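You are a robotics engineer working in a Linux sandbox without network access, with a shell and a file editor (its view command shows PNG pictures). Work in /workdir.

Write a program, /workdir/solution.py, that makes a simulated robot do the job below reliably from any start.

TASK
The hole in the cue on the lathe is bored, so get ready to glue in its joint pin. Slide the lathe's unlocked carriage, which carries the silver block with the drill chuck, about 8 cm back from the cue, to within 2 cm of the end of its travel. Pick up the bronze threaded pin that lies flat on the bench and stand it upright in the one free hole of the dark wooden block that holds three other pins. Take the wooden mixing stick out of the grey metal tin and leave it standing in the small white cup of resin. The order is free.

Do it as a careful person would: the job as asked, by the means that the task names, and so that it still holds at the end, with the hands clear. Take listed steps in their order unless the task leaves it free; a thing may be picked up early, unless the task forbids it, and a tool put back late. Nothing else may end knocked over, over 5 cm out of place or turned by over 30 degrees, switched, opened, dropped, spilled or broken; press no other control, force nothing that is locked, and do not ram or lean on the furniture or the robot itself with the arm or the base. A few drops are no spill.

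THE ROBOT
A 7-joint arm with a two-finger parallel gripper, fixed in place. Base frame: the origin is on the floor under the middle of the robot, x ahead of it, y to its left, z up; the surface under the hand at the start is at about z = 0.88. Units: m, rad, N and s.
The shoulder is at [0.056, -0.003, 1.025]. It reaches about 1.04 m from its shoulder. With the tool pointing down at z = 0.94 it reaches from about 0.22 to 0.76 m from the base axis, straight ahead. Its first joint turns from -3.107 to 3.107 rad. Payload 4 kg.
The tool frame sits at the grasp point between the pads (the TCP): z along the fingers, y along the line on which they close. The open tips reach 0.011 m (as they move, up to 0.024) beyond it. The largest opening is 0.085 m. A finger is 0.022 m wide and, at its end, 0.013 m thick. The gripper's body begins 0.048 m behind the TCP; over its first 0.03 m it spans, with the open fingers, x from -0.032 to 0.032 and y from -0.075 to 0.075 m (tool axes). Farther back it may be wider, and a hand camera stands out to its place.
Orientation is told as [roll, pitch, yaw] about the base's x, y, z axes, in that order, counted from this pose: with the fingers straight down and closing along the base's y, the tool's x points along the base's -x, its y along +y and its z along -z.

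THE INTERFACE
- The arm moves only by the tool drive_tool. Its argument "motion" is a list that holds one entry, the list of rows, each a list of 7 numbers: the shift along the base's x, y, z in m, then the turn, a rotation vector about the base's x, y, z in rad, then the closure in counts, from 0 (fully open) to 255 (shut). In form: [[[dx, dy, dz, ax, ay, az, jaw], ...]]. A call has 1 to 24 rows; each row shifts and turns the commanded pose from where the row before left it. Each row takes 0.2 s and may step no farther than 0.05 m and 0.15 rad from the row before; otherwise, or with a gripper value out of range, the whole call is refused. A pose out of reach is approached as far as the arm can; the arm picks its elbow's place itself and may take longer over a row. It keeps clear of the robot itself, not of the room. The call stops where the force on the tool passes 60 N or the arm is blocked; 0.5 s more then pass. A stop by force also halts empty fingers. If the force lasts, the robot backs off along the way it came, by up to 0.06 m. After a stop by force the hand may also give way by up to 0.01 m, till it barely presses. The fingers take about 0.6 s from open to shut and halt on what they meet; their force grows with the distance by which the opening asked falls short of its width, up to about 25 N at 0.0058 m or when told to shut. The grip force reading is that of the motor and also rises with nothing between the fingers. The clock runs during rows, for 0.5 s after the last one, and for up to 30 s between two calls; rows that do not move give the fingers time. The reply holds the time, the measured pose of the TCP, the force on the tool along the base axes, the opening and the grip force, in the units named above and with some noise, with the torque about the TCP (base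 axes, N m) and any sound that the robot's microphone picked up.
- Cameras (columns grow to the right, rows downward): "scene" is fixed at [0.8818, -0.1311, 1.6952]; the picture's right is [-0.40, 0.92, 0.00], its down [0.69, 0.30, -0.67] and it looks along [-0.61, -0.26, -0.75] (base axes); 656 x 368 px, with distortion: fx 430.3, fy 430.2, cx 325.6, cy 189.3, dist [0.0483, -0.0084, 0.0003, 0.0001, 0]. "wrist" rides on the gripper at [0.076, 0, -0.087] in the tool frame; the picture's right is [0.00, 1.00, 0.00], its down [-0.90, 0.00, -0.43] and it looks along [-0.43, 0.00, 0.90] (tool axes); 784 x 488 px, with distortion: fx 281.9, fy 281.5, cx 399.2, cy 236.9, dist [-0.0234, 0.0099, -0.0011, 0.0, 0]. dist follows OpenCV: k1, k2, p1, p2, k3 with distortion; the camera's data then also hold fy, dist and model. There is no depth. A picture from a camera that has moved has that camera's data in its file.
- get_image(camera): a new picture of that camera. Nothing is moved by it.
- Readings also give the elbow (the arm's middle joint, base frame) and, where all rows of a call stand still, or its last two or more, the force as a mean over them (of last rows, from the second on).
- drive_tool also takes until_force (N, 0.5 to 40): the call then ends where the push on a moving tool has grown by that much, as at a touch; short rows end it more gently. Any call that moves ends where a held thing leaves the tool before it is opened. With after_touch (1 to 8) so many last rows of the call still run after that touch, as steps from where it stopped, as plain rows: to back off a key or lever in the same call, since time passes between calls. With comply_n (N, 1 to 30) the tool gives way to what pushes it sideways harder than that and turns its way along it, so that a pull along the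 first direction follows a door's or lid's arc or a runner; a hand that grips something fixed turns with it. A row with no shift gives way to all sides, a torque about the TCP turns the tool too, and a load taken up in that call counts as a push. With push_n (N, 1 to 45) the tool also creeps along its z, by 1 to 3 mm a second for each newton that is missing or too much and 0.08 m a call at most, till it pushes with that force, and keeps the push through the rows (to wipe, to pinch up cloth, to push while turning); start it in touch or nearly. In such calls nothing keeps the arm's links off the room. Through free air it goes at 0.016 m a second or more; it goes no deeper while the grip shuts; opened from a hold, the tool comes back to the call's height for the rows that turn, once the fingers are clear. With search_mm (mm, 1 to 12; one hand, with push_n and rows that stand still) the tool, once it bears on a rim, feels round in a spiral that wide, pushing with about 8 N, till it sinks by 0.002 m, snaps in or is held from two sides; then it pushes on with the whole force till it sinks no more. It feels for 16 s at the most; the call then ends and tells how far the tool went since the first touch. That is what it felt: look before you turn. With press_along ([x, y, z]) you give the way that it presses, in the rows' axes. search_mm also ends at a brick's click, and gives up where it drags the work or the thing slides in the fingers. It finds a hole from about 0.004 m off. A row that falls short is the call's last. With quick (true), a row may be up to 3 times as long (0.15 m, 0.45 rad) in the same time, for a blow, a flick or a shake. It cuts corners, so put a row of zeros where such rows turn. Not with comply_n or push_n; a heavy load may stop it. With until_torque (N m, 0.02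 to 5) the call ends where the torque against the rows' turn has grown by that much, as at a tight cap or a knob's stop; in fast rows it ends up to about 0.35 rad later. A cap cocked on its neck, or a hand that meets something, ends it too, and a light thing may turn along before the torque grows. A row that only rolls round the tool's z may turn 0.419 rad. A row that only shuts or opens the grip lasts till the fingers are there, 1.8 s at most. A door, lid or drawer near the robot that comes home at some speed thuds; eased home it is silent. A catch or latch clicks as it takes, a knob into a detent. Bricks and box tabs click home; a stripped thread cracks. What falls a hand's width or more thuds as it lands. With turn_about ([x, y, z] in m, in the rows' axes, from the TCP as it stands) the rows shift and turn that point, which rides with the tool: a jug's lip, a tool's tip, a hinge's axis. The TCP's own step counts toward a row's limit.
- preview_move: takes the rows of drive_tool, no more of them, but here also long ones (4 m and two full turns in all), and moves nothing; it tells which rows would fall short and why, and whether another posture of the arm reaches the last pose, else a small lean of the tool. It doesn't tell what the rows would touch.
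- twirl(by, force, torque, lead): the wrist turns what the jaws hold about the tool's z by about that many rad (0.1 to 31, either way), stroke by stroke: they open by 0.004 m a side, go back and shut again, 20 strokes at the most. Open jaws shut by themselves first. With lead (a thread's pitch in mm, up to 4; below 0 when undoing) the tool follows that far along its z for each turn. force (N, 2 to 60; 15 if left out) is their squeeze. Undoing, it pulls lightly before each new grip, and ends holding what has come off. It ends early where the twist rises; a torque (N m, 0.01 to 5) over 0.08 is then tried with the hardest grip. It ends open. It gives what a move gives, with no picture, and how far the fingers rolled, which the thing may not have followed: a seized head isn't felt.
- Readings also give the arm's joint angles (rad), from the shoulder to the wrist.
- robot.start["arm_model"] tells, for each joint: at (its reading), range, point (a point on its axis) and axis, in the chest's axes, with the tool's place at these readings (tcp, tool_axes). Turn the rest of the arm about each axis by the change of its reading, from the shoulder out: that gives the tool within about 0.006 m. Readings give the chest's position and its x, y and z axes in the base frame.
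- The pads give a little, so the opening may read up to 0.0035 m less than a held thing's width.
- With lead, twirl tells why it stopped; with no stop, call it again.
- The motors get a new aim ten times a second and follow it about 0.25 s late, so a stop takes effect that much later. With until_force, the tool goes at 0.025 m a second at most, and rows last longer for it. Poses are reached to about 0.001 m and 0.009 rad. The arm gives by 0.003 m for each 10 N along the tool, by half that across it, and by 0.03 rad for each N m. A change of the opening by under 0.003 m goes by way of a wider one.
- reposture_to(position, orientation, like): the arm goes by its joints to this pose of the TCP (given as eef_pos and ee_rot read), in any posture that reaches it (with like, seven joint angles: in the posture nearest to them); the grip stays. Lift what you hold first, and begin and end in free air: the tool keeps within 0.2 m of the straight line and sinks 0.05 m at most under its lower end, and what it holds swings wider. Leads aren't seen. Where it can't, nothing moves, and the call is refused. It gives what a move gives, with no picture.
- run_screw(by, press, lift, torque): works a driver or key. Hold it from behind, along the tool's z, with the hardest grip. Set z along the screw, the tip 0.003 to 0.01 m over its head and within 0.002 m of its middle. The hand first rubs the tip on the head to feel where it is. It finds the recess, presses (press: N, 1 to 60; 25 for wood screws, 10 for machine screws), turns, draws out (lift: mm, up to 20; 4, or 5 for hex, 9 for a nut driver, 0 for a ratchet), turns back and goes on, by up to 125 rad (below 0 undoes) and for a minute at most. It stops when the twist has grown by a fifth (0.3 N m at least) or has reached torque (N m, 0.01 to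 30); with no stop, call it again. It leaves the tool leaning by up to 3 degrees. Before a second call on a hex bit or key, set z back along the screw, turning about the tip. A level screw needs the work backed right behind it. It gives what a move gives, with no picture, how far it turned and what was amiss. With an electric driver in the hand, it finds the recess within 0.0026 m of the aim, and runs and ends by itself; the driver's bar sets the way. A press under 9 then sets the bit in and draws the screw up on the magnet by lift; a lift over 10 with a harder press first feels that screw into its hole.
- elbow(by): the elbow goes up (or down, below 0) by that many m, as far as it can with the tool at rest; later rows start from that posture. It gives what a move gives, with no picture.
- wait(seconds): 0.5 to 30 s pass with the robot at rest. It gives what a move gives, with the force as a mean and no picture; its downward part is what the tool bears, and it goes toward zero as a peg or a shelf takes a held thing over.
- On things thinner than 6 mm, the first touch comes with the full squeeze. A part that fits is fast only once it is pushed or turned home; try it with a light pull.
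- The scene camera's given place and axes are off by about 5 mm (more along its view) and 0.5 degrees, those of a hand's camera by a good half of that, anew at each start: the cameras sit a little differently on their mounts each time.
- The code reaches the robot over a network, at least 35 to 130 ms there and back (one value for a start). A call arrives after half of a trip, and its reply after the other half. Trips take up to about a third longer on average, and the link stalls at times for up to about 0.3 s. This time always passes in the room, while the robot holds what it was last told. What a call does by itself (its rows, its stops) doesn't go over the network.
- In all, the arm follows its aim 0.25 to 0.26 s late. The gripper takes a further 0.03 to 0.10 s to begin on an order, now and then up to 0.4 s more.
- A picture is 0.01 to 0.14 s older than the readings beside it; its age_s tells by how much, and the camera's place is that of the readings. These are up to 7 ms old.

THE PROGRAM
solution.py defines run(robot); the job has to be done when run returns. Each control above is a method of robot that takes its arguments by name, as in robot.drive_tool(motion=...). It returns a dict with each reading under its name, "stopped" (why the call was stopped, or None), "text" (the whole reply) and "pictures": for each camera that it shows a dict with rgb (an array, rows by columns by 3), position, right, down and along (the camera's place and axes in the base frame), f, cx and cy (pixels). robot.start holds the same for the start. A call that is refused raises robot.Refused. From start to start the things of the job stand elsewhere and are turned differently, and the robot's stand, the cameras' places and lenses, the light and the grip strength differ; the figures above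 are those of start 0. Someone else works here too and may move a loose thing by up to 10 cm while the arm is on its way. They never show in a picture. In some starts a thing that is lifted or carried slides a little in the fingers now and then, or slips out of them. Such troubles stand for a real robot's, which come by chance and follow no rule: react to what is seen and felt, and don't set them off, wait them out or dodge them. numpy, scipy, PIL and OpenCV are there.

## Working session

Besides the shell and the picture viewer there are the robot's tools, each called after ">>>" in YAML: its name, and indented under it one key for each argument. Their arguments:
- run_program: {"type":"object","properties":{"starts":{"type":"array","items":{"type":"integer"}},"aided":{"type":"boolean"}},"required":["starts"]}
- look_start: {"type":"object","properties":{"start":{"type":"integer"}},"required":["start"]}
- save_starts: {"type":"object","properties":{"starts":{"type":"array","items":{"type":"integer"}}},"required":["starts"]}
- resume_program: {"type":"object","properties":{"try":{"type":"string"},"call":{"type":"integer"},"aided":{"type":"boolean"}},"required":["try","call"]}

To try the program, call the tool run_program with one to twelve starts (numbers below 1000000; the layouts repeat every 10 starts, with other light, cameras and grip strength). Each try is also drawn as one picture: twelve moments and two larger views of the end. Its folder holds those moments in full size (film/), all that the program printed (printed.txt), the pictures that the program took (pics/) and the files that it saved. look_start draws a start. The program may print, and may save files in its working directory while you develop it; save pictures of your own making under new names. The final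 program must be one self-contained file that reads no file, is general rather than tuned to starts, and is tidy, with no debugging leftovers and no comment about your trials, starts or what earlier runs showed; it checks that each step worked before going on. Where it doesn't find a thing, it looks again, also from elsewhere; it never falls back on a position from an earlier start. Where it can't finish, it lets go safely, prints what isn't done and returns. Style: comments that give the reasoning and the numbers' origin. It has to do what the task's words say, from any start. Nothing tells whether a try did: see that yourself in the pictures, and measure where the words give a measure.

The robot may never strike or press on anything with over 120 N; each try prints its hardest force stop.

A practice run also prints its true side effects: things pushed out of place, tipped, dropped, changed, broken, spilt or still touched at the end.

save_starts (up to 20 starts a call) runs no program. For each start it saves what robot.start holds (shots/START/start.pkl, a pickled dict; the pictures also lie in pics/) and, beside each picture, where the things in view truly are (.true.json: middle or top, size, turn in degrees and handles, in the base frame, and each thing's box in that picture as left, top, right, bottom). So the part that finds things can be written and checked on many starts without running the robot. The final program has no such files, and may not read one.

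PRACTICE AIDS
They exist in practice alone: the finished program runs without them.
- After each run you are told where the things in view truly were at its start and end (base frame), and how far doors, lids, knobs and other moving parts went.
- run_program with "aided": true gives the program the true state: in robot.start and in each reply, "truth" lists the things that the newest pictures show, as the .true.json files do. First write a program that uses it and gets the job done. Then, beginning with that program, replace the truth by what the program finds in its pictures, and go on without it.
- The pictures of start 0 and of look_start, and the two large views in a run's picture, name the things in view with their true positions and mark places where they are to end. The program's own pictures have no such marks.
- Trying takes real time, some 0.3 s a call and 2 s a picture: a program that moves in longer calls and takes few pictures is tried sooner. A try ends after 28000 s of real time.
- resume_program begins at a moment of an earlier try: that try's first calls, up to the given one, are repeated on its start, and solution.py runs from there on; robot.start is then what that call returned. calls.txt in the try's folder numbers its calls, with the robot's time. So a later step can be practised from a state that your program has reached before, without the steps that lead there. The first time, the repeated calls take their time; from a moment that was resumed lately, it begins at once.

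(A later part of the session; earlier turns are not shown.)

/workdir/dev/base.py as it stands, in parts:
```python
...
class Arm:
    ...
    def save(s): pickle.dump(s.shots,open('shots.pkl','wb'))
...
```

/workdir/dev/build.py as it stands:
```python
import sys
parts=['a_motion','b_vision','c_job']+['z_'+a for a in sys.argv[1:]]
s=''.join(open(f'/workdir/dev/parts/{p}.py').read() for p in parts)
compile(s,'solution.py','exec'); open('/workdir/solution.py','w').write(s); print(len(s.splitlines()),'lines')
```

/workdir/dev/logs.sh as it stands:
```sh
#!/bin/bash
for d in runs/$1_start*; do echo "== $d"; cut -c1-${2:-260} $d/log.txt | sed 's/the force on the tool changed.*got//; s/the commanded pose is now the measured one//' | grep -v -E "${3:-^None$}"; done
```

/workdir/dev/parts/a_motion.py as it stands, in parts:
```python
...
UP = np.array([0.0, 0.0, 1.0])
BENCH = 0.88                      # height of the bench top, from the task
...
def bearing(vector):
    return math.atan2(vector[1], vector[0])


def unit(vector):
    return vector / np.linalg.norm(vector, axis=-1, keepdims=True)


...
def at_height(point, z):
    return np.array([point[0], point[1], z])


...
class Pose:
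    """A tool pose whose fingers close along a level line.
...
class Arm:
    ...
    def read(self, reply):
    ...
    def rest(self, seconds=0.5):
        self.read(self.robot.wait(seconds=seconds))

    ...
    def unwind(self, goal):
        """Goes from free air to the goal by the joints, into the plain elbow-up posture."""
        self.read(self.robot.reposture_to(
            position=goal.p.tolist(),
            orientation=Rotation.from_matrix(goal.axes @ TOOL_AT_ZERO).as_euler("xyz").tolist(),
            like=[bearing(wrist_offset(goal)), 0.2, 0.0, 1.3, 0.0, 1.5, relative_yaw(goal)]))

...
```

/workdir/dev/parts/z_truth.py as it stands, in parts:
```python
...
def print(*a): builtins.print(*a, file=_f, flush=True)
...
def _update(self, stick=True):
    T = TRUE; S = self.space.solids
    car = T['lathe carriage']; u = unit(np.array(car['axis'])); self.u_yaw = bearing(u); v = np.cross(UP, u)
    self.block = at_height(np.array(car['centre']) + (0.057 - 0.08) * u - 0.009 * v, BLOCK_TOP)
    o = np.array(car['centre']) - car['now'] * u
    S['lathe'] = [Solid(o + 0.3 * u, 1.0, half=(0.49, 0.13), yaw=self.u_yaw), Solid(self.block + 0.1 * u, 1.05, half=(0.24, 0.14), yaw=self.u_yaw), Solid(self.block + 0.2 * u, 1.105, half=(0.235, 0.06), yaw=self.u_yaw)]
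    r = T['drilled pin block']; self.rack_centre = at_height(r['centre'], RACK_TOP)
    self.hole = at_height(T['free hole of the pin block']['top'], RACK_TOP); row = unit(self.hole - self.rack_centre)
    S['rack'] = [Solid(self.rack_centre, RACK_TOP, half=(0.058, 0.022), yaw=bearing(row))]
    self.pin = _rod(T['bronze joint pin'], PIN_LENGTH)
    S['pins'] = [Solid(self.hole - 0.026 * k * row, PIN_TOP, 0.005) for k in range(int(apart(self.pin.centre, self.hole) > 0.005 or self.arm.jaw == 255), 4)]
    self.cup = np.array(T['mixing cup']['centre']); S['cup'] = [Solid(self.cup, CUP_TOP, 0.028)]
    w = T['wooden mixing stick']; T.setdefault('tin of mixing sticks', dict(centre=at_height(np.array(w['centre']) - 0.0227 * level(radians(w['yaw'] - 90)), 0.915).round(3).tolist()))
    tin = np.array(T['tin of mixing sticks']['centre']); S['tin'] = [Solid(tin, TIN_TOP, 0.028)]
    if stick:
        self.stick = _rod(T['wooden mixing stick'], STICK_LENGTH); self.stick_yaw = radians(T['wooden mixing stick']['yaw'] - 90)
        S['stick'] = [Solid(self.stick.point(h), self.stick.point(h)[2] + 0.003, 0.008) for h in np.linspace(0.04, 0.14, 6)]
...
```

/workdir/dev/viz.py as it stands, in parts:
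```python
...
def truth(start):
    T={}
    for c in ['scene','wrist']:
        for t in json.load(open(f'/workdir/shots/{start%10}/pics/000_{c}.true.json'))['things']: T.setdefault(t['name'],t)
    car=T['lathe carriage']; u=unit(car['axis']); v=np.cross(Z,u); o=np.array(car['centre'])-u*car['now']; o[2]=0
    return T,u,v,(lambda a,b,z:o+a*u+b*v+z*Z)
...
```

```bash
cd /workdir; dev/logs.sh 016 200 '^None$|blockdone|stopped in row 19|went|stickheld|precup'
```

```text
== runs/016_start23
   q survey [-1.   0.1  0.6  1.2 -0.1  1.7  0.1]
   q survey [-0.8  0.   0.6  1.4 -0.1  1.   0. ]
   q pin [-0.3 -0.1  0.6  2.3  0.1  0.7 -0.2]
   plan pick up the pin 1.49
   slant 25.0 flip 1.0 yaw -135.0
   elbow [ 0.267 -0.109  1.374] [ 0.212 -0.146  1.39 ] [-0.7  0.5  0.2  1.5 -0.   1.5  0.2]
   touch stopped in row 8:  [ 0.828  0.272 -0.55 ]
   width 0.0093
   centre [ 2.691  0.    22.744] [ 2.467  0.    24.047] -24.98145930772332
  [held] pinheld bronze joint pin [ 2.8  0.3 23.7] [ 0.91 -0.   -0.42] 90
  [held] preinsert bronze joint pin [ 2.6  0.2 23.4] [ 0.91  0.01 -0.41] 1
  [held] overhole bronze joint pin [ 3.5  0.6 23.6] [ 0.91  0.   -0.42] 0
   depth 0.020726591769102076
  [moved] rackdone bronze joint pin [0.423, -0.156, 0.953] 1.0 -> [0.424, -0.156, 0.926] 1.0 0 
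   tilt 35.0
   width 0.0567 [ 2.6 -2.5  2. ]
   q cup [-0.5 -0.1  0.6  2.   0.1  0.9 -0.1]
   angle 50.0 39.00000000000001
   elbow [0.212 0.058 1.413] [0.209 0.04  1.416] [ 0.3  0.4  0.7  1.7  0.1  0.6 -0.6]
   q prestick [ 0.3  0.4  0.7  1.7  0.1  0.6 -0.6]
   width 0.012
  [held] overcup wooden mixing stick [-36.    0.1  42.7] [ 0.76 -0.01 -0.64] 36
   q overcup [-0.6  0.2  0.7  1.7 -0.2  1.1  0.3]
stopped in row 11:  [-0.328  1.126 -0.208]
  [moved] released wooden mixing stick [0.234, -0.389, 1.006] 30.0 -> [0.233, -0.388, 0.94] 31.0 38 
   q released [-0.6  0.2  0.7  1.7 -0.2  1.   0.3]
   q cupdone [-0.5 -0.1  0.9  1.9  0.   1.1  0.3]
== runs/016_start24
   q survey [-0.8  0.1  0.6  1.2 -0.1  1.7  0.1]
   q survey [-0.6  0.   0.6  1.4 -0.   1.   0. ]
   q pin [-0.2 -0.1  0.6  2.3  0.2  0.7 -0.2]
   plan pick up the pin 0.96
   slant 29.999999999999996 flip 1.0 yaw -135.0
   elbow [ 0.288 -0.122  1.355] [ 0.246 -0.149  1.373] [-0.6  0.6  0.4  1.5 -0.1  1.6  0.3]
   touch stopped in row 8:  [-0.999 -0.001 -0.435]
   width 0.0091
   centre [ 2.613  0.    23.473] [ 3.864 -0.    24.32 ] -30.425127686960153
  [held] pinheld bronze joint pin [ 4.3  0.5 23.7] [ 0.87  0.   -0.5 ] 90
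  [held] preinsert bronze joint pin [ 3.8 -0.1 23.8] [ 0.88 -0.   -0.48] 1
  [held] overhole bronze joint pin [ 4.1 -0.3 24.3] [ 0.86  0.   -0.5 ] 0
   depth 0.00011422388398041328
stopped in row 2: it sank and bears again, or is held from two sides; 
   depth 0.021014223883980443 [ -1.3    -0.194 -27.014]
  [moved] rackdone bronze joint pin [0.424, -0.156, 0.952] 0.0 -> [0.423, -0.156, 0.926] 0.0 0 
   q rackdone [ 0.6 -0.1  0.8  2.1  0.2  0.9 -0.4]
   q block [ 0.3  0.7  0.6  0.6 -0.5  1.5  0.3]
   q block [ 0.5  0.7  0.6  0.6 -0.4  1.5  0. ]
   tilt 35.0
   width 0.0568 [ 0.6 -1.7 -0.2]
   move 17 err 5.9 None
   q cup [-0.1  0.1  0.8  1.9 -0.1  0.9  0.1]
   elbow [0.33  0.004 1.349] [ 0.323 -0.013  1.353] [-0.   0.7  0.4  0.8 -0.3  1.7 -0.1]
   angle 50.0 39.00000000000001
   elbow [0.22  0.067 1.407] [ 0.194 -0.008  1.422] [-0.   0.3  0.2  1.6  0.4  0.7 -0.9]
   width 0.0119
  [held] overcup wooden mixing stick [-36.9   0.3  43. ] [ 0.77  0.01 -0.63] 37
stopped in row 10:  [-0.513 -1.387  0.892]
  [moved] released wooden mixing stick [0.377, -0.355, 1.006] 44.0 -> [0.376, -0.356, 0.94] 43.0 38 
== runs/016_start27
   q survey [-0.7  0.   0.5  1.4 -0.1  1.   0. ]
   q pin [-0.3 -0.1  0.6  2.3  0.1  0.7 -0.1]
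   slant 29.999999999999996 flip 1.0 yaw -135.0
   elbow [ 0.278 -0.125  1.363] [ 0.221 -0.163  1.378] [-0.8  0.6  0.2  1.5 -0.   1.6  0.2]
   touch stopped in row 8:  [ 1.101  1.199 -0.535]
   width 0.0093
   centre [ 2.613  0.    23.473] [ 2.617  0.    23.645] -29.794346756921076
  [held] pinheld bronze joint pin [ 3.6  0.1 23.7] [ 0.86  0.   -0.5 ] 90
  [held] preinsert bronze joint pin [ 3.   0.2 23.3] [ 0.87 -0.   -0.49] 0
  [held] overhole bronze joint pin [ 2.8  0.6 23.7] [ 0.87  0.   -0.49] 1
   depth 0.020655788702444666
  [moved] rackdone bronze joint pin [0.423, -0.156, 0.952] -1.0 -> [0.423, -0.156, 0.926] 0.0 0 
   tilt 35.0
   width 0.0567 [ 0.9 -0.7  0.7]
   angle 50.0 39.00000000000001
   elbow [0.222 0.071 1.41 ] [0.199 0.009 1.423] [ 0.1  0.3  0.4  1.6  0.4  0.6 -0.8]
   width 0.012
  [held] overcup wooden mixing stick [-37.2   0.1  42.5] [ 0.77  0.01 -0.64] 36
stopped in row 10:  [-0.166 -0.947  0.392]
  [moved] released wooden mixing stick [0.528, -0.185, 1.006] 74.0 -> [0.527, -0.186, 0.94] 72.0 38 
== runs/016_start28
   q survey [-0.3  0.1  0.5  1.2 -0.1  1.7  0.1]
   q survey [ 1.   0.2 -0.5  1.2  0.1  1.7 -0.1]
   q pin [ 0.4 -0.2  0.7  2.3  0.2  0.7 -0.2]
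   slant 29.999999999999996 flip 1.0 yaw -140.0
   elbow [0.31  0.047 1.359] [0.295 0.004 1.374] [ 0.   0.6  0.4  1.5 -0.   1.6  0.4]
   touch stopped in row 8:  [-0.174  0.2   -0.235]
   width 0.0091
   centre [ 2.613  0.    23.473] [ 3.21   0.    24.491] -30.080479801670712
  [held] pinheld bronze joint pin [ 2.8  0.2 24.8] [ 0.87 -0.   -0.5 ] 90
  [held] preinsert bronze joint pin [ 3.7  0.2 24.9] [ 0.88  0.01 -0.48] 1
  [held] overhole bronze joint pin [ 3.2 -0.4 24.2] [ 0.88 -0.   -0.48] 1
   depth 0.01976599623817843
  [moved] rackdone bronze joint pin [0.41, 0.089, 0.952] 39.0 -> [0.41, 0.089, 0.926] 39.0 0 
   q rackdone [ 0.9 -0.1  0.5  2.   0.   1.2 -0.2]
   tilt 35.0
   width 0.057 [-4.4 -0.2  0.1]
   angle 40.0 29.000000000000004
   elbow [0.153 0.113 1.417] [0.165 0.085 1.423] [ 0.7  0.3  0.4  1.5  0.1  0.8 -0.4]
   width 0.012
  [held] overcup wooden mixing stick [-31.    0.1  49.7] [ 0.64 -0.   -0.77] 36
stopped in row 9:  [1.078 0.4   0.865]
  [moved] released wooden mixing stick [0.336, -0.005, 1.005] 90.0 -> [0.336, -0.004, 0.94] 90.0 38 
   q cupdone [ 0.2 -0.   0.5  1.7  0.1  1.7  0.3]
== runs/016_start29
   q survey [-0.5  0.1  0.6  1.2 -0.1  1.7  0.1]
   plan pick up the pin 0.56
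   slant 29.999999999999996 flip 1.0 yaw -140.0
   touch stopped in row 9:  [ 0.326 -0.7   -0.435]
   width 0.009
   centre [ 2.613  0.    23.473] [ 2.681 -0.    24.408] -29.793891971811412
  [held] pinheld bronze joint pin [ 2.6  0.  24.8] [ 0.87 -0.   -0.5 ] 90
  [held] preinsert bronze joint pin [ 3.1  0.2 24.8] [ 0.87  0.   -0.5 ] 0
  [held] overhole bronze joint pin [ 2.9 -0.3 24.6] [ 0.86  0.   -0.5 ] 0
   depth 0.019982577983554184
  [moved] rackdone bronze joint pin [0.51, 0.189, 0.952] 40.0 -> [0.51, 0.189, 0.926] 39.0 0 
   q rackdone [ 0.   0.2 -0.6  1.8  0.2  0.9 -0.4]
   elbow [0.289 0.159 1.339] [0.29  0.159 1.341] [ 0.6  0.7 -0.6  0.6  0.5  1.3 -0.1]
   q block [ 0.6  0.7 -0.6  0.6  0.5  1.3 -0.1]
   elbow [0.243 0.21  1.34 ] [0.228 0.215 1.345] [ 0.9  0.7 -0.4  0.6  0.4  1.3 -0.2]
   tilt 40.0
   elbow [0.341 0.14  1.304] [0.319 0.158 1.318] [ 0.6  0.8 -0.4  0.7 -0.2  1.2  0.8]
   width 0.057 [ 1.4 -0.8  0.4]
   angle 50.0 39.00000000000001
   elbow [0.216 0.16  1.382] [0.232 0.135 1.39 ] [ 0.7  0.5  0.2  1.3  0.4  0.7 -0.7]
   width 0.0126
  [held] overcup wooden mixing stick [-37.2  -0.7  43.4] [ 0.77  0.   -0.64] 36
stopped in row 10:  [ 2.034 -0.247  0.892]
  [moved] released wooden mixing stick [0.426, -0.077, 1.005] 75.0 -> [0.427, -0.077, 0.94] 75.0 38 
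```

```bash
cd /workdir
cat > dev/show.py <<'E'
import sys,pickle,cv2,numpy as np,glob
# show.py out cols scale crop(x0,y0,x1,y1|-) tags runs...
out,cols,scale,crop,tags=sys.argv[1],int(sys.argv[2]),float(sys.argv[3]),sys.argv[4],sys.argv[5].split(',')
ims=[]
for r in sys.argv[6:]:
  for d in sorted(glob.glob(f'/workdir/runs/{r}')):
    for k,v in enumerate(pickle.load(open(d+'/views.pkl','rb'))):
        if v['tag'] in tags or str(k) in tags:
            im=v['pic']['rgb'][...,::-1]
            if crop!='-': x0,y0,x1,y1=map(int,crop.split(',')); im=im[y0:y1,x0:x1]
            im=cv2.resize(im,None,fx=scale,fy=scale,interpolation=cv2.INTER_AREA if scale<1 else cv2.INTER_CUBIC)
            cv2.putText(im,'%s %d %s'%(d.split('start')[-1],k,v['tag']),(3,13),0,0.45,(0,255,255),1,cv2.LINE_AA); ims.append(im)
while len(ims)%cols: ims.append(np.zeros_like(ims[0]))
cv2.imwrite(out,np.vstack([np.hstack(ims[i:i+cols]) for i in range(0,len(ims),cols)]))
E
python dev/show.py dev/m1.png 5 1.1 260,40,540,280 block,blockdone '015_*' '016_start2[349]'
```

```text
(no output)
```

View /workdir/dev/m1.png

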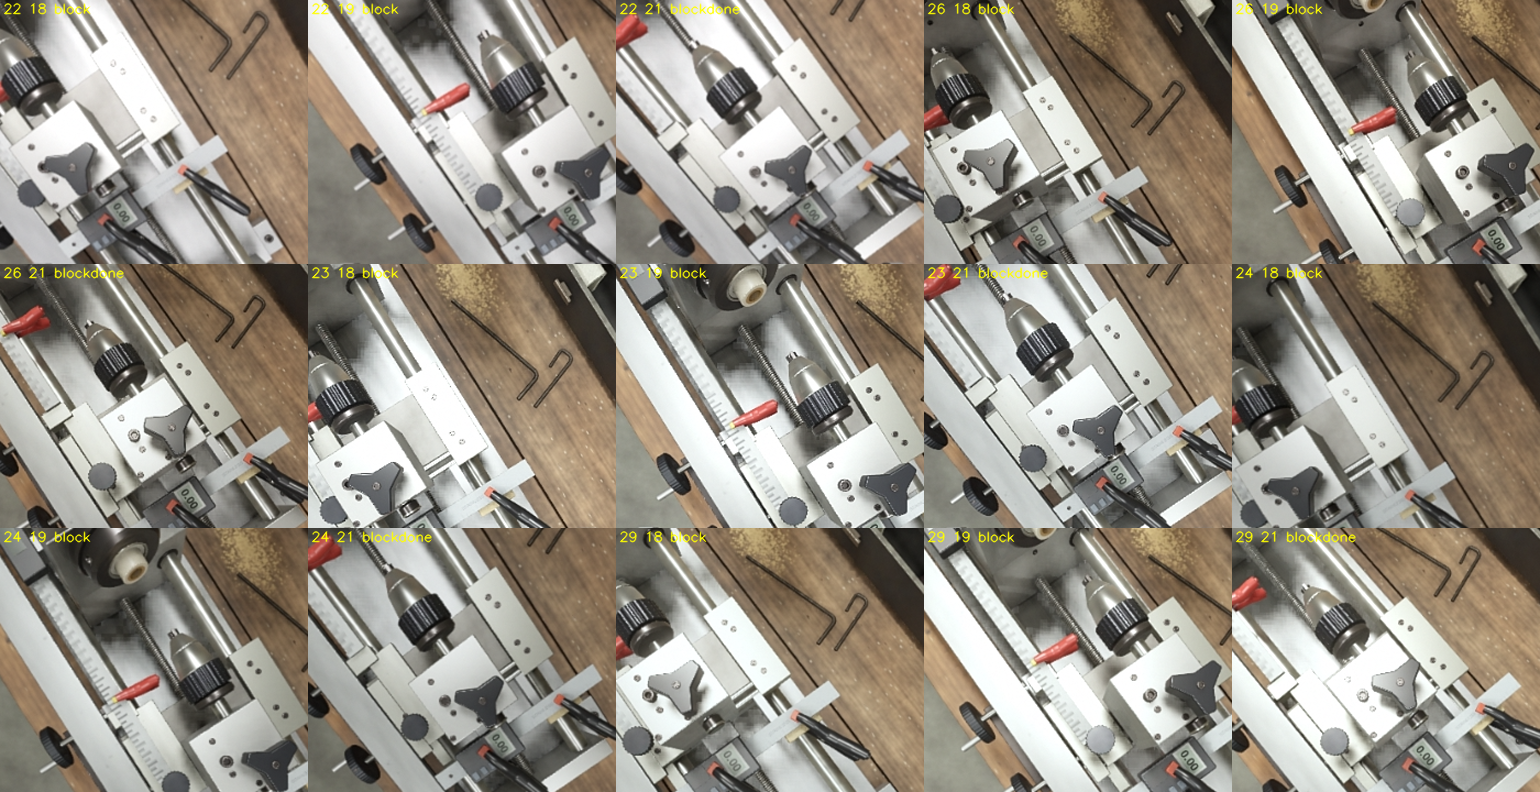

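```bash
cd /workdir; python dev/show.py dev/m1.png 5 1.6 310,90,500,280 pin '013_*' '014_start2[15]' '015_*' '016_*'; python dev/show.py dev/m2.png 5 0.8 210,0,590,340 prepin,pinheld,preinsert,overhole,rackdone '015_start22' '016_start2[37]'
```

```text
(no output)
```

View /workdir/dev/m1.png

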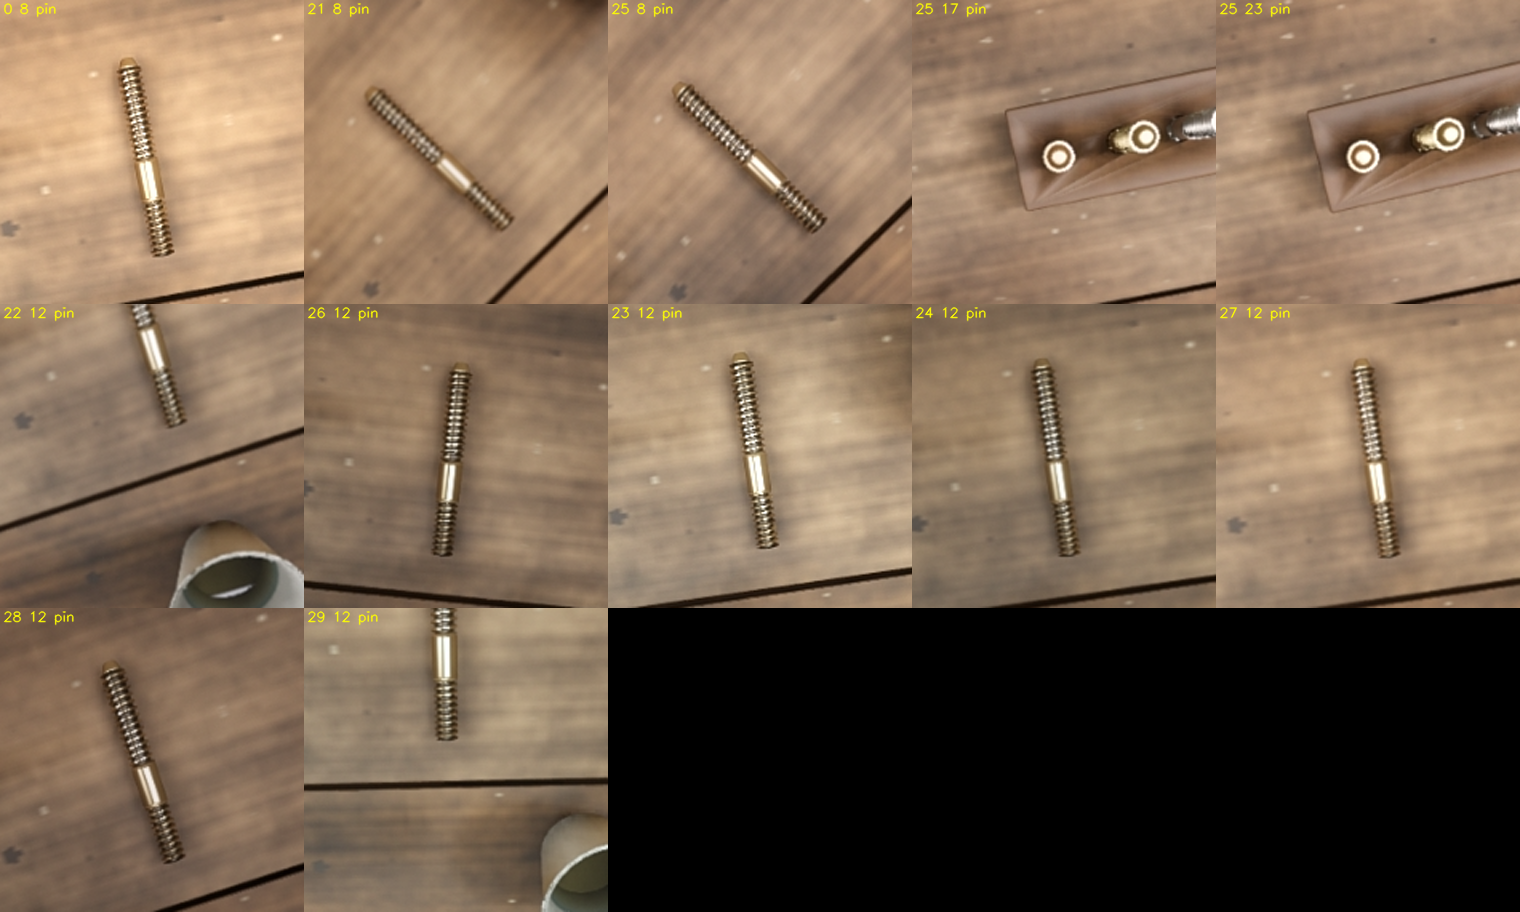

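View /workdir/dev/m2.png

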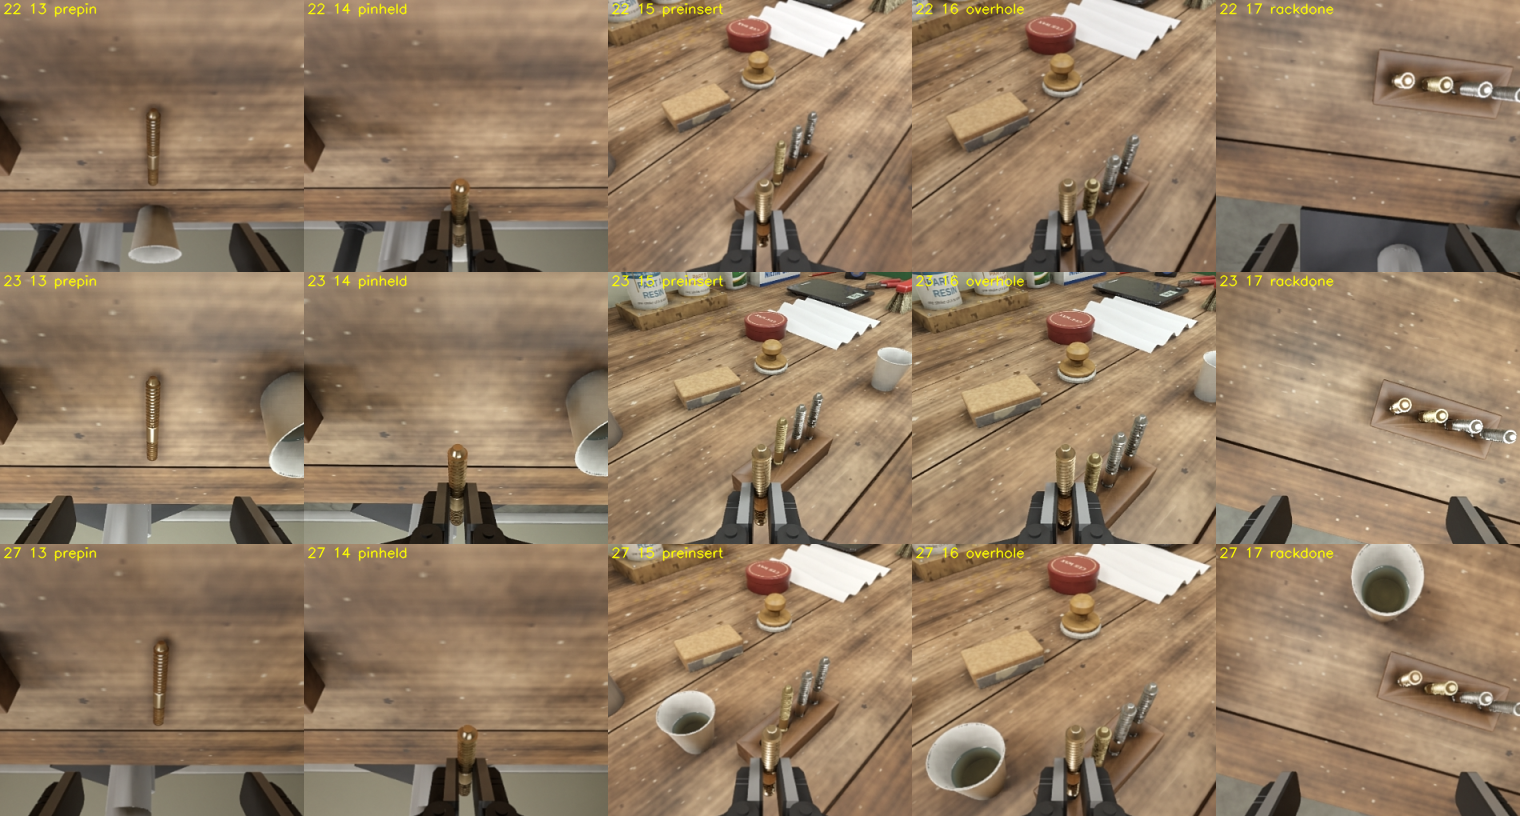

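```bash
cd /workdir; python dev/show.py dev/m1.png 6 1.15 290,70,510,280 rack '015_*' '016_start2[3479]'; python dev/show.py dev/m2.png 7 0.72 250,10,550,340 cup,stick,prestick,precup,overcup,released '015_start26' '016_start2[378]'
```

```text
(no output)
```

View /workdir/dev/m1.png

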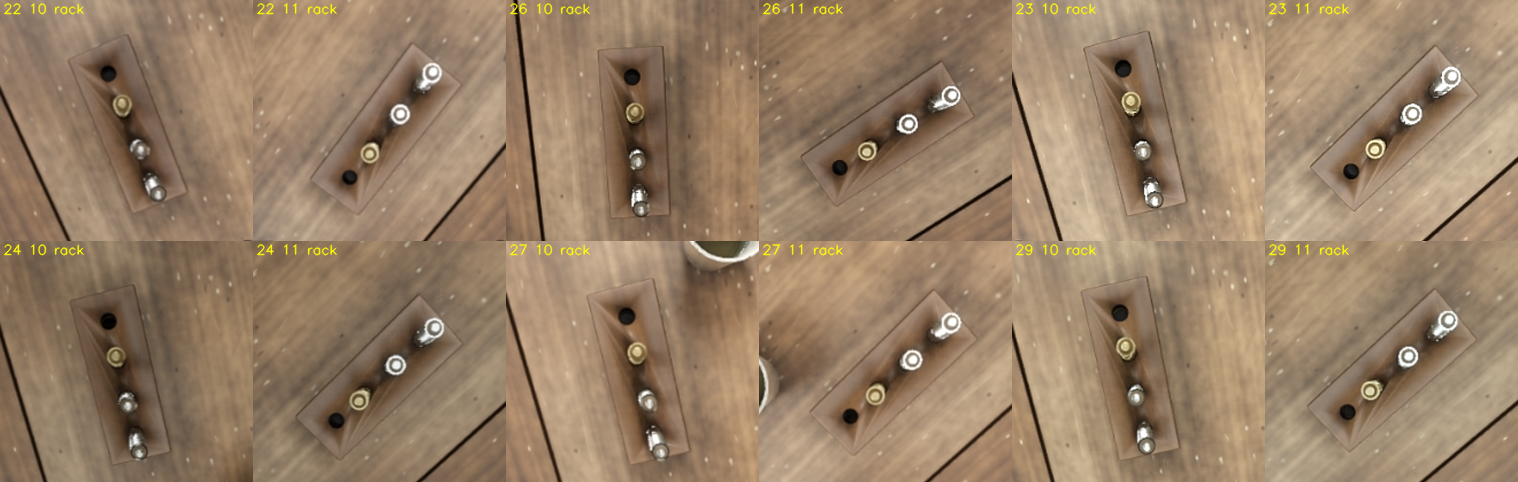

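View /workdir/dev/m2.png

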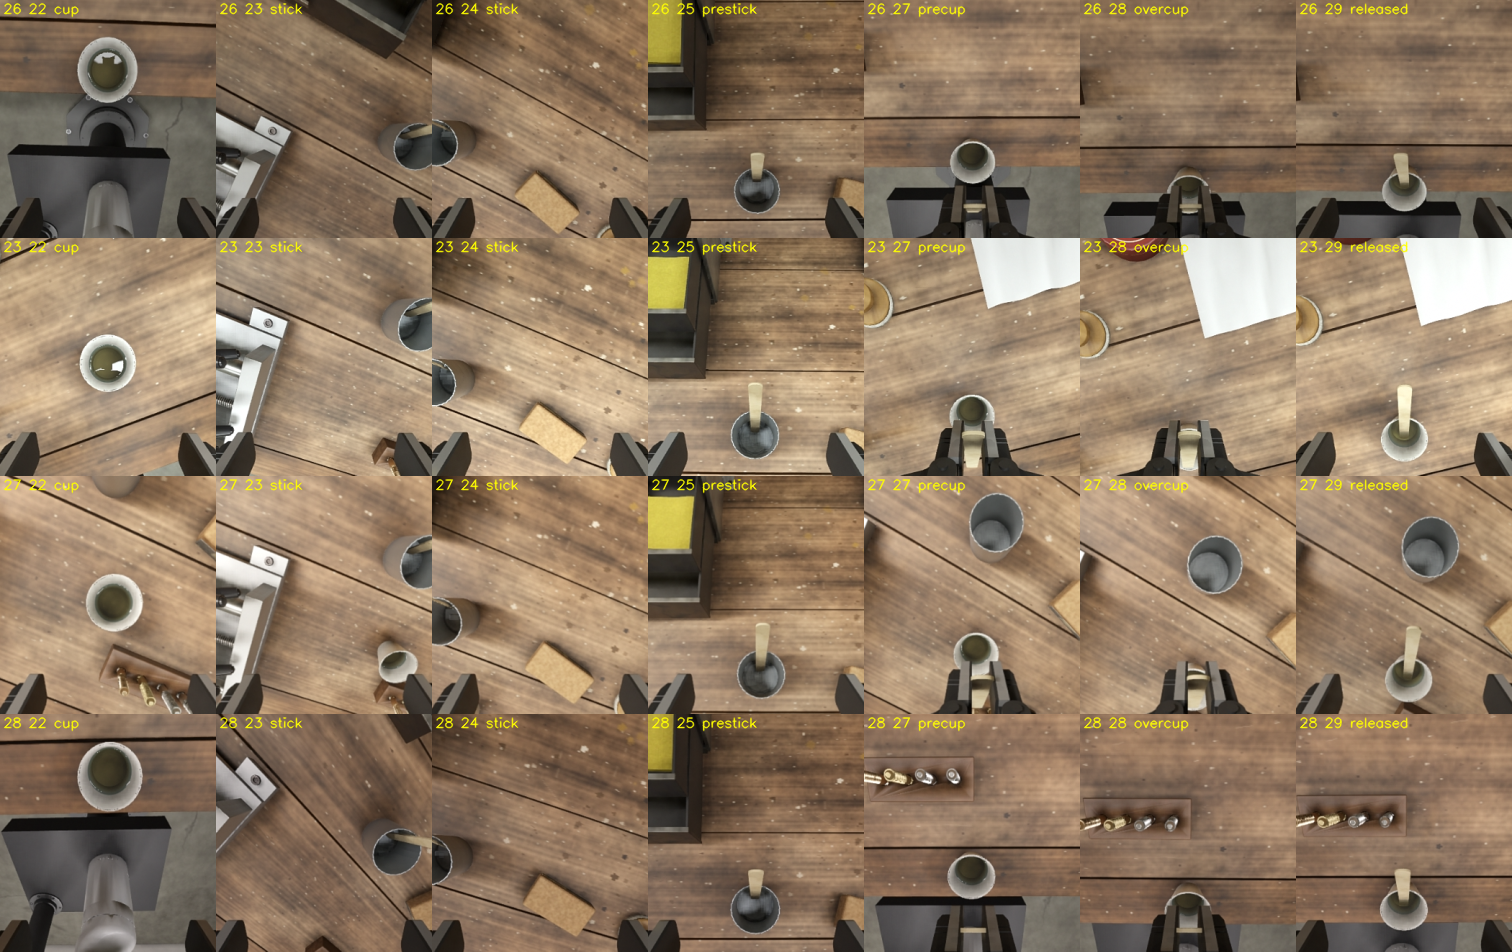

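```bash
cd /workdir; cp dev/parts/b_vision.py dev/parts/b_stub.py; cat > dev/parts/b_vision.py <<'E'


# -------------------------------------------------------------- the pictures

# The hand camera in the tool frame, as the task gives it: place, then right, down and along.
CAMERA_PLACE = np.array([0.076, 0.0, -0.0873])
CAMERA_AXES = np.array([[0.0, 1.0, 0.0], [-0.9026, 0.0, -0.4305], [-0.4305, 0.0, 0.9026]])
# Log RGB -> brightness, redness, yellowness. Colour counts double: wood, cork,
# stick and bronze differ more in it than in brightness.
COLOUR_MIX = np.array([[0.3, 0.5, 0.2], [2.0, -2.0, 0.0], [0.0, 1.0, -1.0]], np.float32)
EDGE_STEP = 0.04                  # log brightness per pixel of an edge that counts half


def blur(image, sigma):
    return cv2.GaussianBlur(image, (0, 0), sigma)


def edge_field(colour, sigma):
    """Edge strength (0 to 1) times the cosine and sine of twice the edge's direction."""
    smooth = blur(colour, sigma)
    dx, dy = (cv2.Scharr(smooth, cv2.CV_32F, *order, scale=sigma / 32) for order in ((1, 0), (0, 1)))
    xx, xy, yy = (blur((a * b).sum(-1), 0.7) for a, b in ((dx, dx), (dx, dy), (dy, dy)))
    steepness = np.sqrt(xx + yy) + 1e-6
    return np.dstack([yy - xx, -2 * xy]) / (steepness * (steepness + EDGE_STEP))[..., None]


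class View:
    """A picture of the hand camera with the tool's pose at that moment."""

    def __init__(self, picture, arm, mount):
        self.lens = np.array([[picture["f"], 0, picture["cx"]], [0, picture["fy"], picture["cy"]], [0, 0, 1]])
        self.distortion = np.array(picture["dist"], float)
        self.tool_p, self.tool_axes, self.mount = arm.pose.p, arm.axes, mount
        self.shut = arm.width < 0.04
        self.colour = np.log(picture["rgb"].astype(np.float32) + 8) @ COLOUR_MIX.T
        self.edges = {"fine": edge_field(self.colour, 0.8), "coarse": edge_field(self.colour, 2.0)}

    @property
    def place(self):
        return self.tool_p + self.tool_axes @ (CAMERA_PLACE + self.mount[:3])

    @property
    def axes(self):
        return Rotation.from_rotvec(self.mount[3:]).as_matrix() @ CAMERA_AXES @ self.tool_axes.T

    def project(self, points):
        """The points' pixels, and whether they are in the picture and clear of the fingers."""
        seen = (points - self.place).astype(np.float32) @ self.axes.T.astype(np.float32)
        depth = seen[..., 2].clip(0.01)
        x, y = (seen[..., 0] / depth).clip(-2, 2), (seen[..., 1] / depth).clip(-2, 2)
        k1, k2, p1, p2, k3 = self.distortion.tolist()
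        (fx, _, cx), (_, fy, cy), _ = self.lens.tolist()
        r2 = x * x + y * y
        radial = 1 + r2 * (k1 + r2 * (k2 + r2 * k3))
        column = cx + fx * (x * radial + 2 * p1 * x * y + p2 * (r2 + 2 * x * x))
        row = cy + fy * (y * radial + p1 * (r2 + 2 * y * y) + 2 * p2 * x * y)
        # The outline of the fingers in the picture, with 12 px to spare for the mount's error.
        aside = np.abs(column - cx)
        if self.shut:
            free = row < 238 + 0.8 * (aside - 45).clip(0)
        else:
            free = (row < 270 + 0.5 * (aside - 135).clip(0)) | ((aside < 82) & (row < 430))
        height, width = self.colour.shape[:2]
        inside = (column > 2) & (column < width - 3) & (row > 2) & (row < height - 3) & (depth > 0.02)
        return np.stack([column, row], -1), free & inside

    def sample(self, image, points):
        """The image's values at an array of points (rows, columns, 3), and which are valid."""
        pixels, valid = self.project(points)
        return cv2.remap(image, pixels, None, cv2.INTER_LINEAR), valid

    def on_bench(self, pixels):
        flat = cv2.undistortPoints(pixels.astype(float)[:, None], self.lens, self.distortion)[:, 0]
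        rays = np.column_stack([flat, np.ones(len(flat))]) @ self.axes
        return self.place + rays * ((BENCH - self.place[2]) / rays[:, 2:])


def level_grid(centre, reach, cell):
    """A square of points round the centre; x grows with the column and y with the row."""
    ticks = cell * np.arange(-round(reach / cell), round(reach / cell) + 1)
    x, y = np.meshgrid(ticks, ticks)
    return centre + np.dstack([x, y, np.zeros_like(x)])


def peak_offset(around):
    """The sub-pixel place of the peak of a 3 x 3 patch, or None if it is a ridge."""
    slope = np.array([around[1, 2] - around[1, 0], around[2, 1] - around[0, 1]]) / 2
    mixed = (around[2, 2] + around[0, 0] - around[0, 2] - around[2, 0]) / 4
    curve = -np.array([[around[1] @ [1, -2, 1], mixed], [mixed, around[:, 1] @ [1, -2, 1]]])
    return np.linalg.solve(curve, slope) if np.linalg.eigvalsh(curve)[0] > 0.015 else None


def match_bench(views, centre):
    """Pixels that show the same patch of the bench's grain in two of the views."""
    cell, half, slack = 0.00125, 16, 8
    grid = level_grid(at_height(centre, BENCH), 0.3, cell)
    grain, usable = [], []
    for view in views:
        flat, valid = view.sample(view.colour[..., 0], grid)
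        grain.append(blur(flat, 1.0) - blur(flat, 4.0))
        usable.append(cv2.erode(valid.astype(np.uint8), np.ones((2 * (half + slack) + 1,) * 2)))
    spots = range(half + slack, len(grid) - half - slack, 2 * half)
    matches = []
    for a, b in itertools.combinations(range(len(views)), 2):
        pairs = []
        for row, column in itertools.product(spots, spots):
            if usable[a][row, column] and usable[b][row, column]:
                patch, field = (grain[k][row - r:row + r + 1, column - r:column + r + 1]
                                for k, r in ((a, half), (b, half + slack)))
                likeness = cv2.matchTemplate(field, patch, cv2.TM_CCOEFF_NORMED)
                _, best, _, (x, y) = cv2.minMaxLoc(likeness)
                if best > 0.7 and 0 < min(x, y) and max(x, y) < 2 * slack:
                    offset = peak_offset(likeness[y - 1:y + 2, x - 1:x + 2])
                    if offset is not None:
                        pairs.append([grid[row, column], grid[row, column] + cell * np.r_[offset + [x, y] - slack, 0]])
        if pairs:
            pairs = np.array(pairs)
            matches.append((views[a], views[a].project(pairs[:, 0])[0], views[b], views[b].project(pairs[:, 1])[0]))
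    return matches


class Eye:
    """Takes pictures and knows how the camera really sits on the hand."""

    def __init__(self, arm):
        self.arm = arm
        self.mount = np.zeros(6)      # shift and turn against the given mount; all views share it

    def look(self):
        self.arm.rest()               # a picture is older than the readings, so stand still first
        return View(self.arm.robot.get_image(camera="wrist")["pictures"]["wrist"], self.arm, self.mount)

    def calibrate(self, views, centre):
        """Finds the mount at which the bench's grain lies at the same place in all views.

        As given it is off by some 3 mm and 0.3 degrees; the pin has under 1 mm of play.
        """
        def misfit(mount):
            self.mount[:] = mount
            gaps = [(a.on_bench(in_a) - b.on_bench(in_b))[:, :2].ravel() / 0.0003 for a, in_a, b, in_b in matches]
            return np.concatenate(gaps + [mount / np.repeat([0.003, 0.006], 3)])

        matches = match_bench(views, centre)
        self.mount[:] = least_squares(misfit, self.mount.copy(), loss="cauchy", x_scale=0.001, max_nfev=25).x
E
cat > dev/off.py <<'E'
"""offline access to logged views"""
import pickle, glob, time, types, sys, os
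src=''.join(open(f'/workdir/dev/parts/{p}.py').read() for p in ('a_motion','b_vision','b_find') if os.path.exists(f'/workdir/dev/parts/{p}.py'))
exec(compile(src,'lib','exec'))
np.set_printoptions(precision=3,suppress=True,linewidth=200)
RUNS=sorted(glob.glob('/workdir/runs/015_*')+glob.glob('/workdir/runs/016_*'))
OLD=['/workdir/runs/013_start0','/workdir/runs/014_start21','/workdir/runs/014_start25']
def load(d,calibrated=True):
    L=pickle.load(open(d+'/views.pkl','rb')); eye=Eye(None); V=[]
    for e in L:
        arm=types.SimpleNamespace(pose=Pose(e['p'],0,0),axes=e['R'],width=e['width'])
        v=View(e['pic'],arm,eye.mount); v.tag=e['tag']; v.truth=e.get('truth'); v.rgb=e['pic']['rgb']; V.append(v)
    sc=L[0]['scene']; a=np.array(sc['along']); p=np.array(sc['position']); eye.middle=p+a*(BENCH-p[2])/a[2]
    if calibrated and os.path.exists(d+'/mount.npy'): eye.mount[:]=np.load(d+'/mount.npy')
    return eye,V
def tagged(V,*tags): return [v for v in V if v.tag in tags]
def frame(v):
    car=v.truth['lathe carriage']; u=unit(np.array(car['axis'])); w=np.cross(UP,u); o=at_height(np.array(car['centre'])-u*car['now'],0)
    return u,w,(lambda a,b,z:o+a*u+b*w+z*UP)
def flat(v,o,e1,e2,a,b,res,ticks=0.01):
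    A,B=np.meshgrid(np.arange(*a,res),np.arange(*b,res)); px,ok=v.project(o+A[...,None]*e1+B[...,None]*e2)
    im=cv2.remap(v.rgb,px,None,cv2.INTER_CUBIC)
    if ticks:
        for x in np.arange(np.ceil(a[0]/ticks),a[1]/ticks)*ticks:
            i=int(round((x-a[0])/res)); cv2.putText(im,'%d'%round(x*1000),(i-8,10),0,0.33,(255,255,0),1)
            for y in np.arange(np.ceil(b[0]/ticks),b[1]/ticks)*ticks: cv2.circle(im,(i,int(round((y-b[0])/res))),1,(0,255,0),-1)
        for y in np.arange(np.ceil(b[0]/ticks),b[1]/ticks)*ticks: cv2.putText(im,'%d'%round(y*1000),(0,int(round((y-b[0])/res))+4),0,0.33,(255,255,0),1)
    return im
def sheet(f,ims,cols):
    ims=list(ims)
    while len(ims)%cols: ims.append(np.zeros_like(ims[0]))
    m=np.vstack([np.hstack(ims[i:i+cols]) for i in range(0,len(ims),cols)]); cv2.imwrite(f,m[...,::-1] if m.ndim==3 else m)
E
cat > dev/t1.py <<'E'
import sys; sys.path.insert(0,'dev')
from off import *
for d in RUNS+OLD:
    t=time.time(); eye,V=load(d,False); t1=time.time()
    S=tagged(V,'start','survey'); eye.calibrate(S,eye.middle); m1=eye.mount.copy(); t2=time.time()
    c=np.array(V[12].truth['drilled pin block']['centre'])
    W=S+tagged(V,'rack')[:2]; eye.calibrate(W,c); m2=eye.mount.copy(); np.save(d+'/mount.npy',m2)
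    M=match_bench(W,c); r=np.concatenate([np.linalg.norm((a.on_bench(x)-b.on_bench(y))[:,:2],axis=1) for a,x,b,y in M])
    print(d[-7:],'%.1f %.1f'%(t1-t,t2-t1),(m1*1000).round(1),(m2*1000).round(1),len(r),np.percentile(r*1000,[50,90]).round(2))
E
python dev/t1.py
```

```text
start22 4.0 1.3 [ 3.6 -1.1 -5.3  5.   3.3 -4.4] [ 3.1 -1.3 -5.4  4.1  2.9 -4.4] 802 [0.39 1.35]
start26 5.4 2.7 [ 3.7 -1.5 -2.8  1.2 -1.2 -0.9] [ 3.7 -1.5 -2.8  1.3 -1.1 -0.9] 1069 [0.35 1.16]
start23 4.6 1.8 [-1.1 -1.5 -0.7 -0.5 -2.   5.1] [-0.8 -1.3 -0.6  0.2 -1.8  5. ] 1146 [0.53 1.8 ]
start24 3.8 1.2 [ 2.4  0.  -0.1 -2.  -3.4  1.5] [ 3.8  0.2  0.6  1.3 -2.9  1.8] 1146 [0.55 2.16]
start27 4.0 1.7 [ 0.5 -4.9  1.7  4.6  2.5 -0.1] [ 1.2 -5.4  1.8  6.2  2.5  1.1] 1095 [0.45 2.56]
start28 3.0 0.8 [-2.  -1.1 12.2 -0.6 -5.7  0.4] [-1.9 -1.1 12.1 -0.5 -5.8  1.1] 582 [0.45 1.37]
start29 2.9 1.2 [ 0.2  1.6  1.1 -0.8  2.9 -1.5] [ 0.9  1.5  1.2  0.7  2.7 -1.3] 970 [0.45 1.5 ]
_start0 4.0 1.5 [ 0.8 -0.6  4.8  3.5  0.6 -5.5] [ 1.1 -0.6  5.   4.2  0.5 -5.8] 745 [0.57 2.49]
start21 4.1 0.9 [ 2.6  1.5 -1.   3.6  1.6 -5. ] [ 2.8  1.5 -1.   3.9  1.5 -5. ] 636 [0.4  3.12]
start25 6.0 0.7 [ 0.8 -0.4  4.8  1.2 -0.9  1.5] [ 1.  -0.9  4.9  1.7 -1.6  1.5] 520 [0.49 1.79]
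```

```bash
cd /workdir; cat > dev/t2.py <<'E'
import sys; sys.path.insert(0,'dev')
from off import *
for d in RUNS[:7:2]+RUNS[5:6]:
    L=pickle.load(open(d+'/views.pkl','rb')); X=[]
    for e in L:
        c=e['pic']; M=np.array([c['right'],c['down'],c['along']])
        X.append(np.r_[(np.array(c['position'])-e['p'])@e['R']-CAMERA_PLACE, Rotation.from_matrix(M@(CAMERA_AXES@e['R'].T).T).as_rotvec()]*1000)
    X=np.array(X); print(d[-7:],'mean',X.mean(0).round(1),'sd',X.std(0).round(2),'cal',(np.load(d+'/mount.npy')*1000).round(1))
    eye,V=load(d,False)
    for v,e in zip(V,L):
        c=e['pic']; M=np.array([c['right'],c['down'],c['along']]); v.tool_axes=Rotation.from_matrix(M.T@CAMERA_AXES).as_matrix(); v.tool_p=np.array(c['position'])-v.tool_axes@CAMERA_PLACE
    c=np.array(V[12].truth['drilled pin block']['centre']); W=tagged(V,'start','survey','rack')
    eye.calibrate(W,c); eye.calibrate(W,c)
    M=match_bench(W,c); r=np.concatenate([np.linalg.norm((a.on_bench(x)-b.on_bench(y))[:,:2],axis=1) for a,x,b,y in M])
    print('    given pose:',(eye.mount*1000).round(1),len(r),np.percentile(r*1000,[50,90]).round(2))
E
python dev/t2.py
```

```text
start22 mean [-0.1 -0.1  0.  -0.8  0.5 -0. ] sd [0.42 0.66 0.22 0.86 0.88 0.64] cal [ 3.1 -1.3 -5.4  4.1  2.9 -4.4]
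    given pose: [ 2.9 -2.  -5.2  5.2  1.2 -4.6] 795 [0.4  1.23]
start23 mean [ 0.8  0.7  0.2  0.3 -0.1  0.5] sd [0.56 0.45 0.45 0.61 0.79 0.73] cal [-0.8 -1.3 -0.6  0.2 -1.8  5. ]
    given pose: [-0.5 -0.8 -0.8  1.6 -1.1  4.7] 1149 [0.28 1.76]
start27 mean [ 0.3  1.  -0.1 -0.  -0.2 -0.3] sd [0.67 0.51 0.46 0.6  0.62 0.59] cal [ 1.2 -5.4  1.8  6.2  2.5  1.1]
    given pose: [ 0.4 -4.9  2.   5.9  3.8  1.5] 1106 [0.39 2.37]
start29 mean [-0.2 -0.1 -0.2  1.1 -0.1  0.5] sd [0.57 0.61 0.38 1.   1.17 0.67] cal [ 0.9  1.5  1.2  0.7  2.7 -1.3]
    given pose: [ 0.4  1.5  0.6  0.   2.8 -1.4] 980 [0.42 1.45]
start28 mean [ 0.3  0.7  0.1  0.8 -0.2  0.4] sd [0.51 0.36 0.28 0.8  1.09 0.71] cal [-1.9 -1.1 12.1 -0.5 -5.8  1.1]
    given pose: [-2.3 -1.  11.7 -0.2 -5.2 -0.1] 583 [0.23 1.11]
```

```bash
cd /workdir; cat > dev/t2.py <<'E'
import sys; sys.path.insert(0,'dev')
from off import *
for d in (RUNS[2],RUNS[5]):
    L=pickle.load(open(d+'/views.pkl','rb'))
    for e in L[:24:2]:
        c=e['pic']; M=np.array([c['right'],c['down'],c['along']])
        print(e['tag'].ljust(9),((np.array(c['position'])-e['p']-e['R']@CAMERA_PLACE)*1000).round(1), (Rotation.from_matrix(M.T@CAMERA_AXES@e['R'].T).as_rotvec()*1000).round(1),round(np.degrees(bearing(e['p']))),c['age_s'])
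E
python dev/t2.py
```

```text
start     [-0.2 -1.2  0.3] [ 0.6  0.3 -0.7] 29 0.085
survey    [ 0.2 -1.4 -0.3] [0.6 0.  1. ] -48 0.095
survey    [ 0.2 -0.9  0.1] [ 0.2 -0.  -0.1] 5 0.087
survey    [ 0.5 -0.6  0.3] [0.  1.4 1.3] 27 0.09
survey    [ 0.6 -1.6  0.4] [ 0.1 -0.7 -0.1] -38 0.095
rack      [ 0.2 -1.1  0.2] [ 1.4 -0.1  1.3] -31 0.104
pin       [ 0.1 -1.8  0.1] [1.3 1.  1.5] -45 0.103
pinheld   [-0.1 -0.8  0.1] [-0.6  0.3  1.8] -46 0.084
overhole  [-0.4 -1.8  0.5] [0.2 0.5 1.3] -17 0.083
block     [ 0.4 -0.9  0.4] [-0.4 -0.1 -0.6] 7 0.086
preblock  [ 0.4 -0.8  0.3] [1.2 0.7 1.2] 9 0.099
cup       [-0.1 -1.3  0.5] [-0.5  1.1  1.1] -58 0.096
start     [-0.2 -0.6 -0.3] [-1.6  1.5  0.6] 48 0.106
survey    [ 0.5 -0.7 -0.2] [-1.4  1.3  1.2] -9 0.103
survey    [ 0.3 -0.6  0. ] [-0.3  0.7  1.3] 45 0.099
survey    [ 0.4 -0.1 -0. ] [-1.4  2.   1. ] 68 0.108
survey    [ 0.7 -0.8  0.7] [-1.1  1.7  0.9] 2 0.095
rack      [ 0.3 -0.4 -0.2] [-1.   1.4  0.5] 0 0.096
pin       [ 0.5 -1.1  0.1] [-1.3  0.6  1.4] -15 0.097
pinheld   [-0.5 -0.8 -0.1] [-1.5  0.1  0. ] -15 0.092
overhole  [ 0.6 -1.3  0.8] [-0.2  1.3 -0.1] 15 0.101
block     [ 0.1 -0.6  0.2] [0.  2.  1.1] 46 0.1
preblock  [ 0.1 -0.3  0.1] [-0.5  1.5  0.5] 49 0.079
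cup       [ 0.2 -1.1 -0.2] [ 0.1  1.3 -0.9] -1 0.08
```

```bash
cd /workdir; cat > dev/t2.py <<'E'
import sys; sys.path.insert(0,'dev')
from off import *
eye,V=load(RUNS[1]); B=tagged(V,'block','blockdone'); u,w,L=frame(B[0])
ims=[]
for z in (1.073,1.1,1.056):
    for v in B:
        s=-0.0797 if v.tag=='blockdone' else 0
        if z==1.056 and v is B[0] or z!=1.056 and v is not B[2] or z==1.056 and v is B[2]:
            ims.append(flat(v,L(s,0,z),u,-w,(-0.02,0.18),(-0.06,0.06),0.00028))
sheet('dev/m1.png',ims,2)
E
python dev/t2.py
```

```text
(no output)
```

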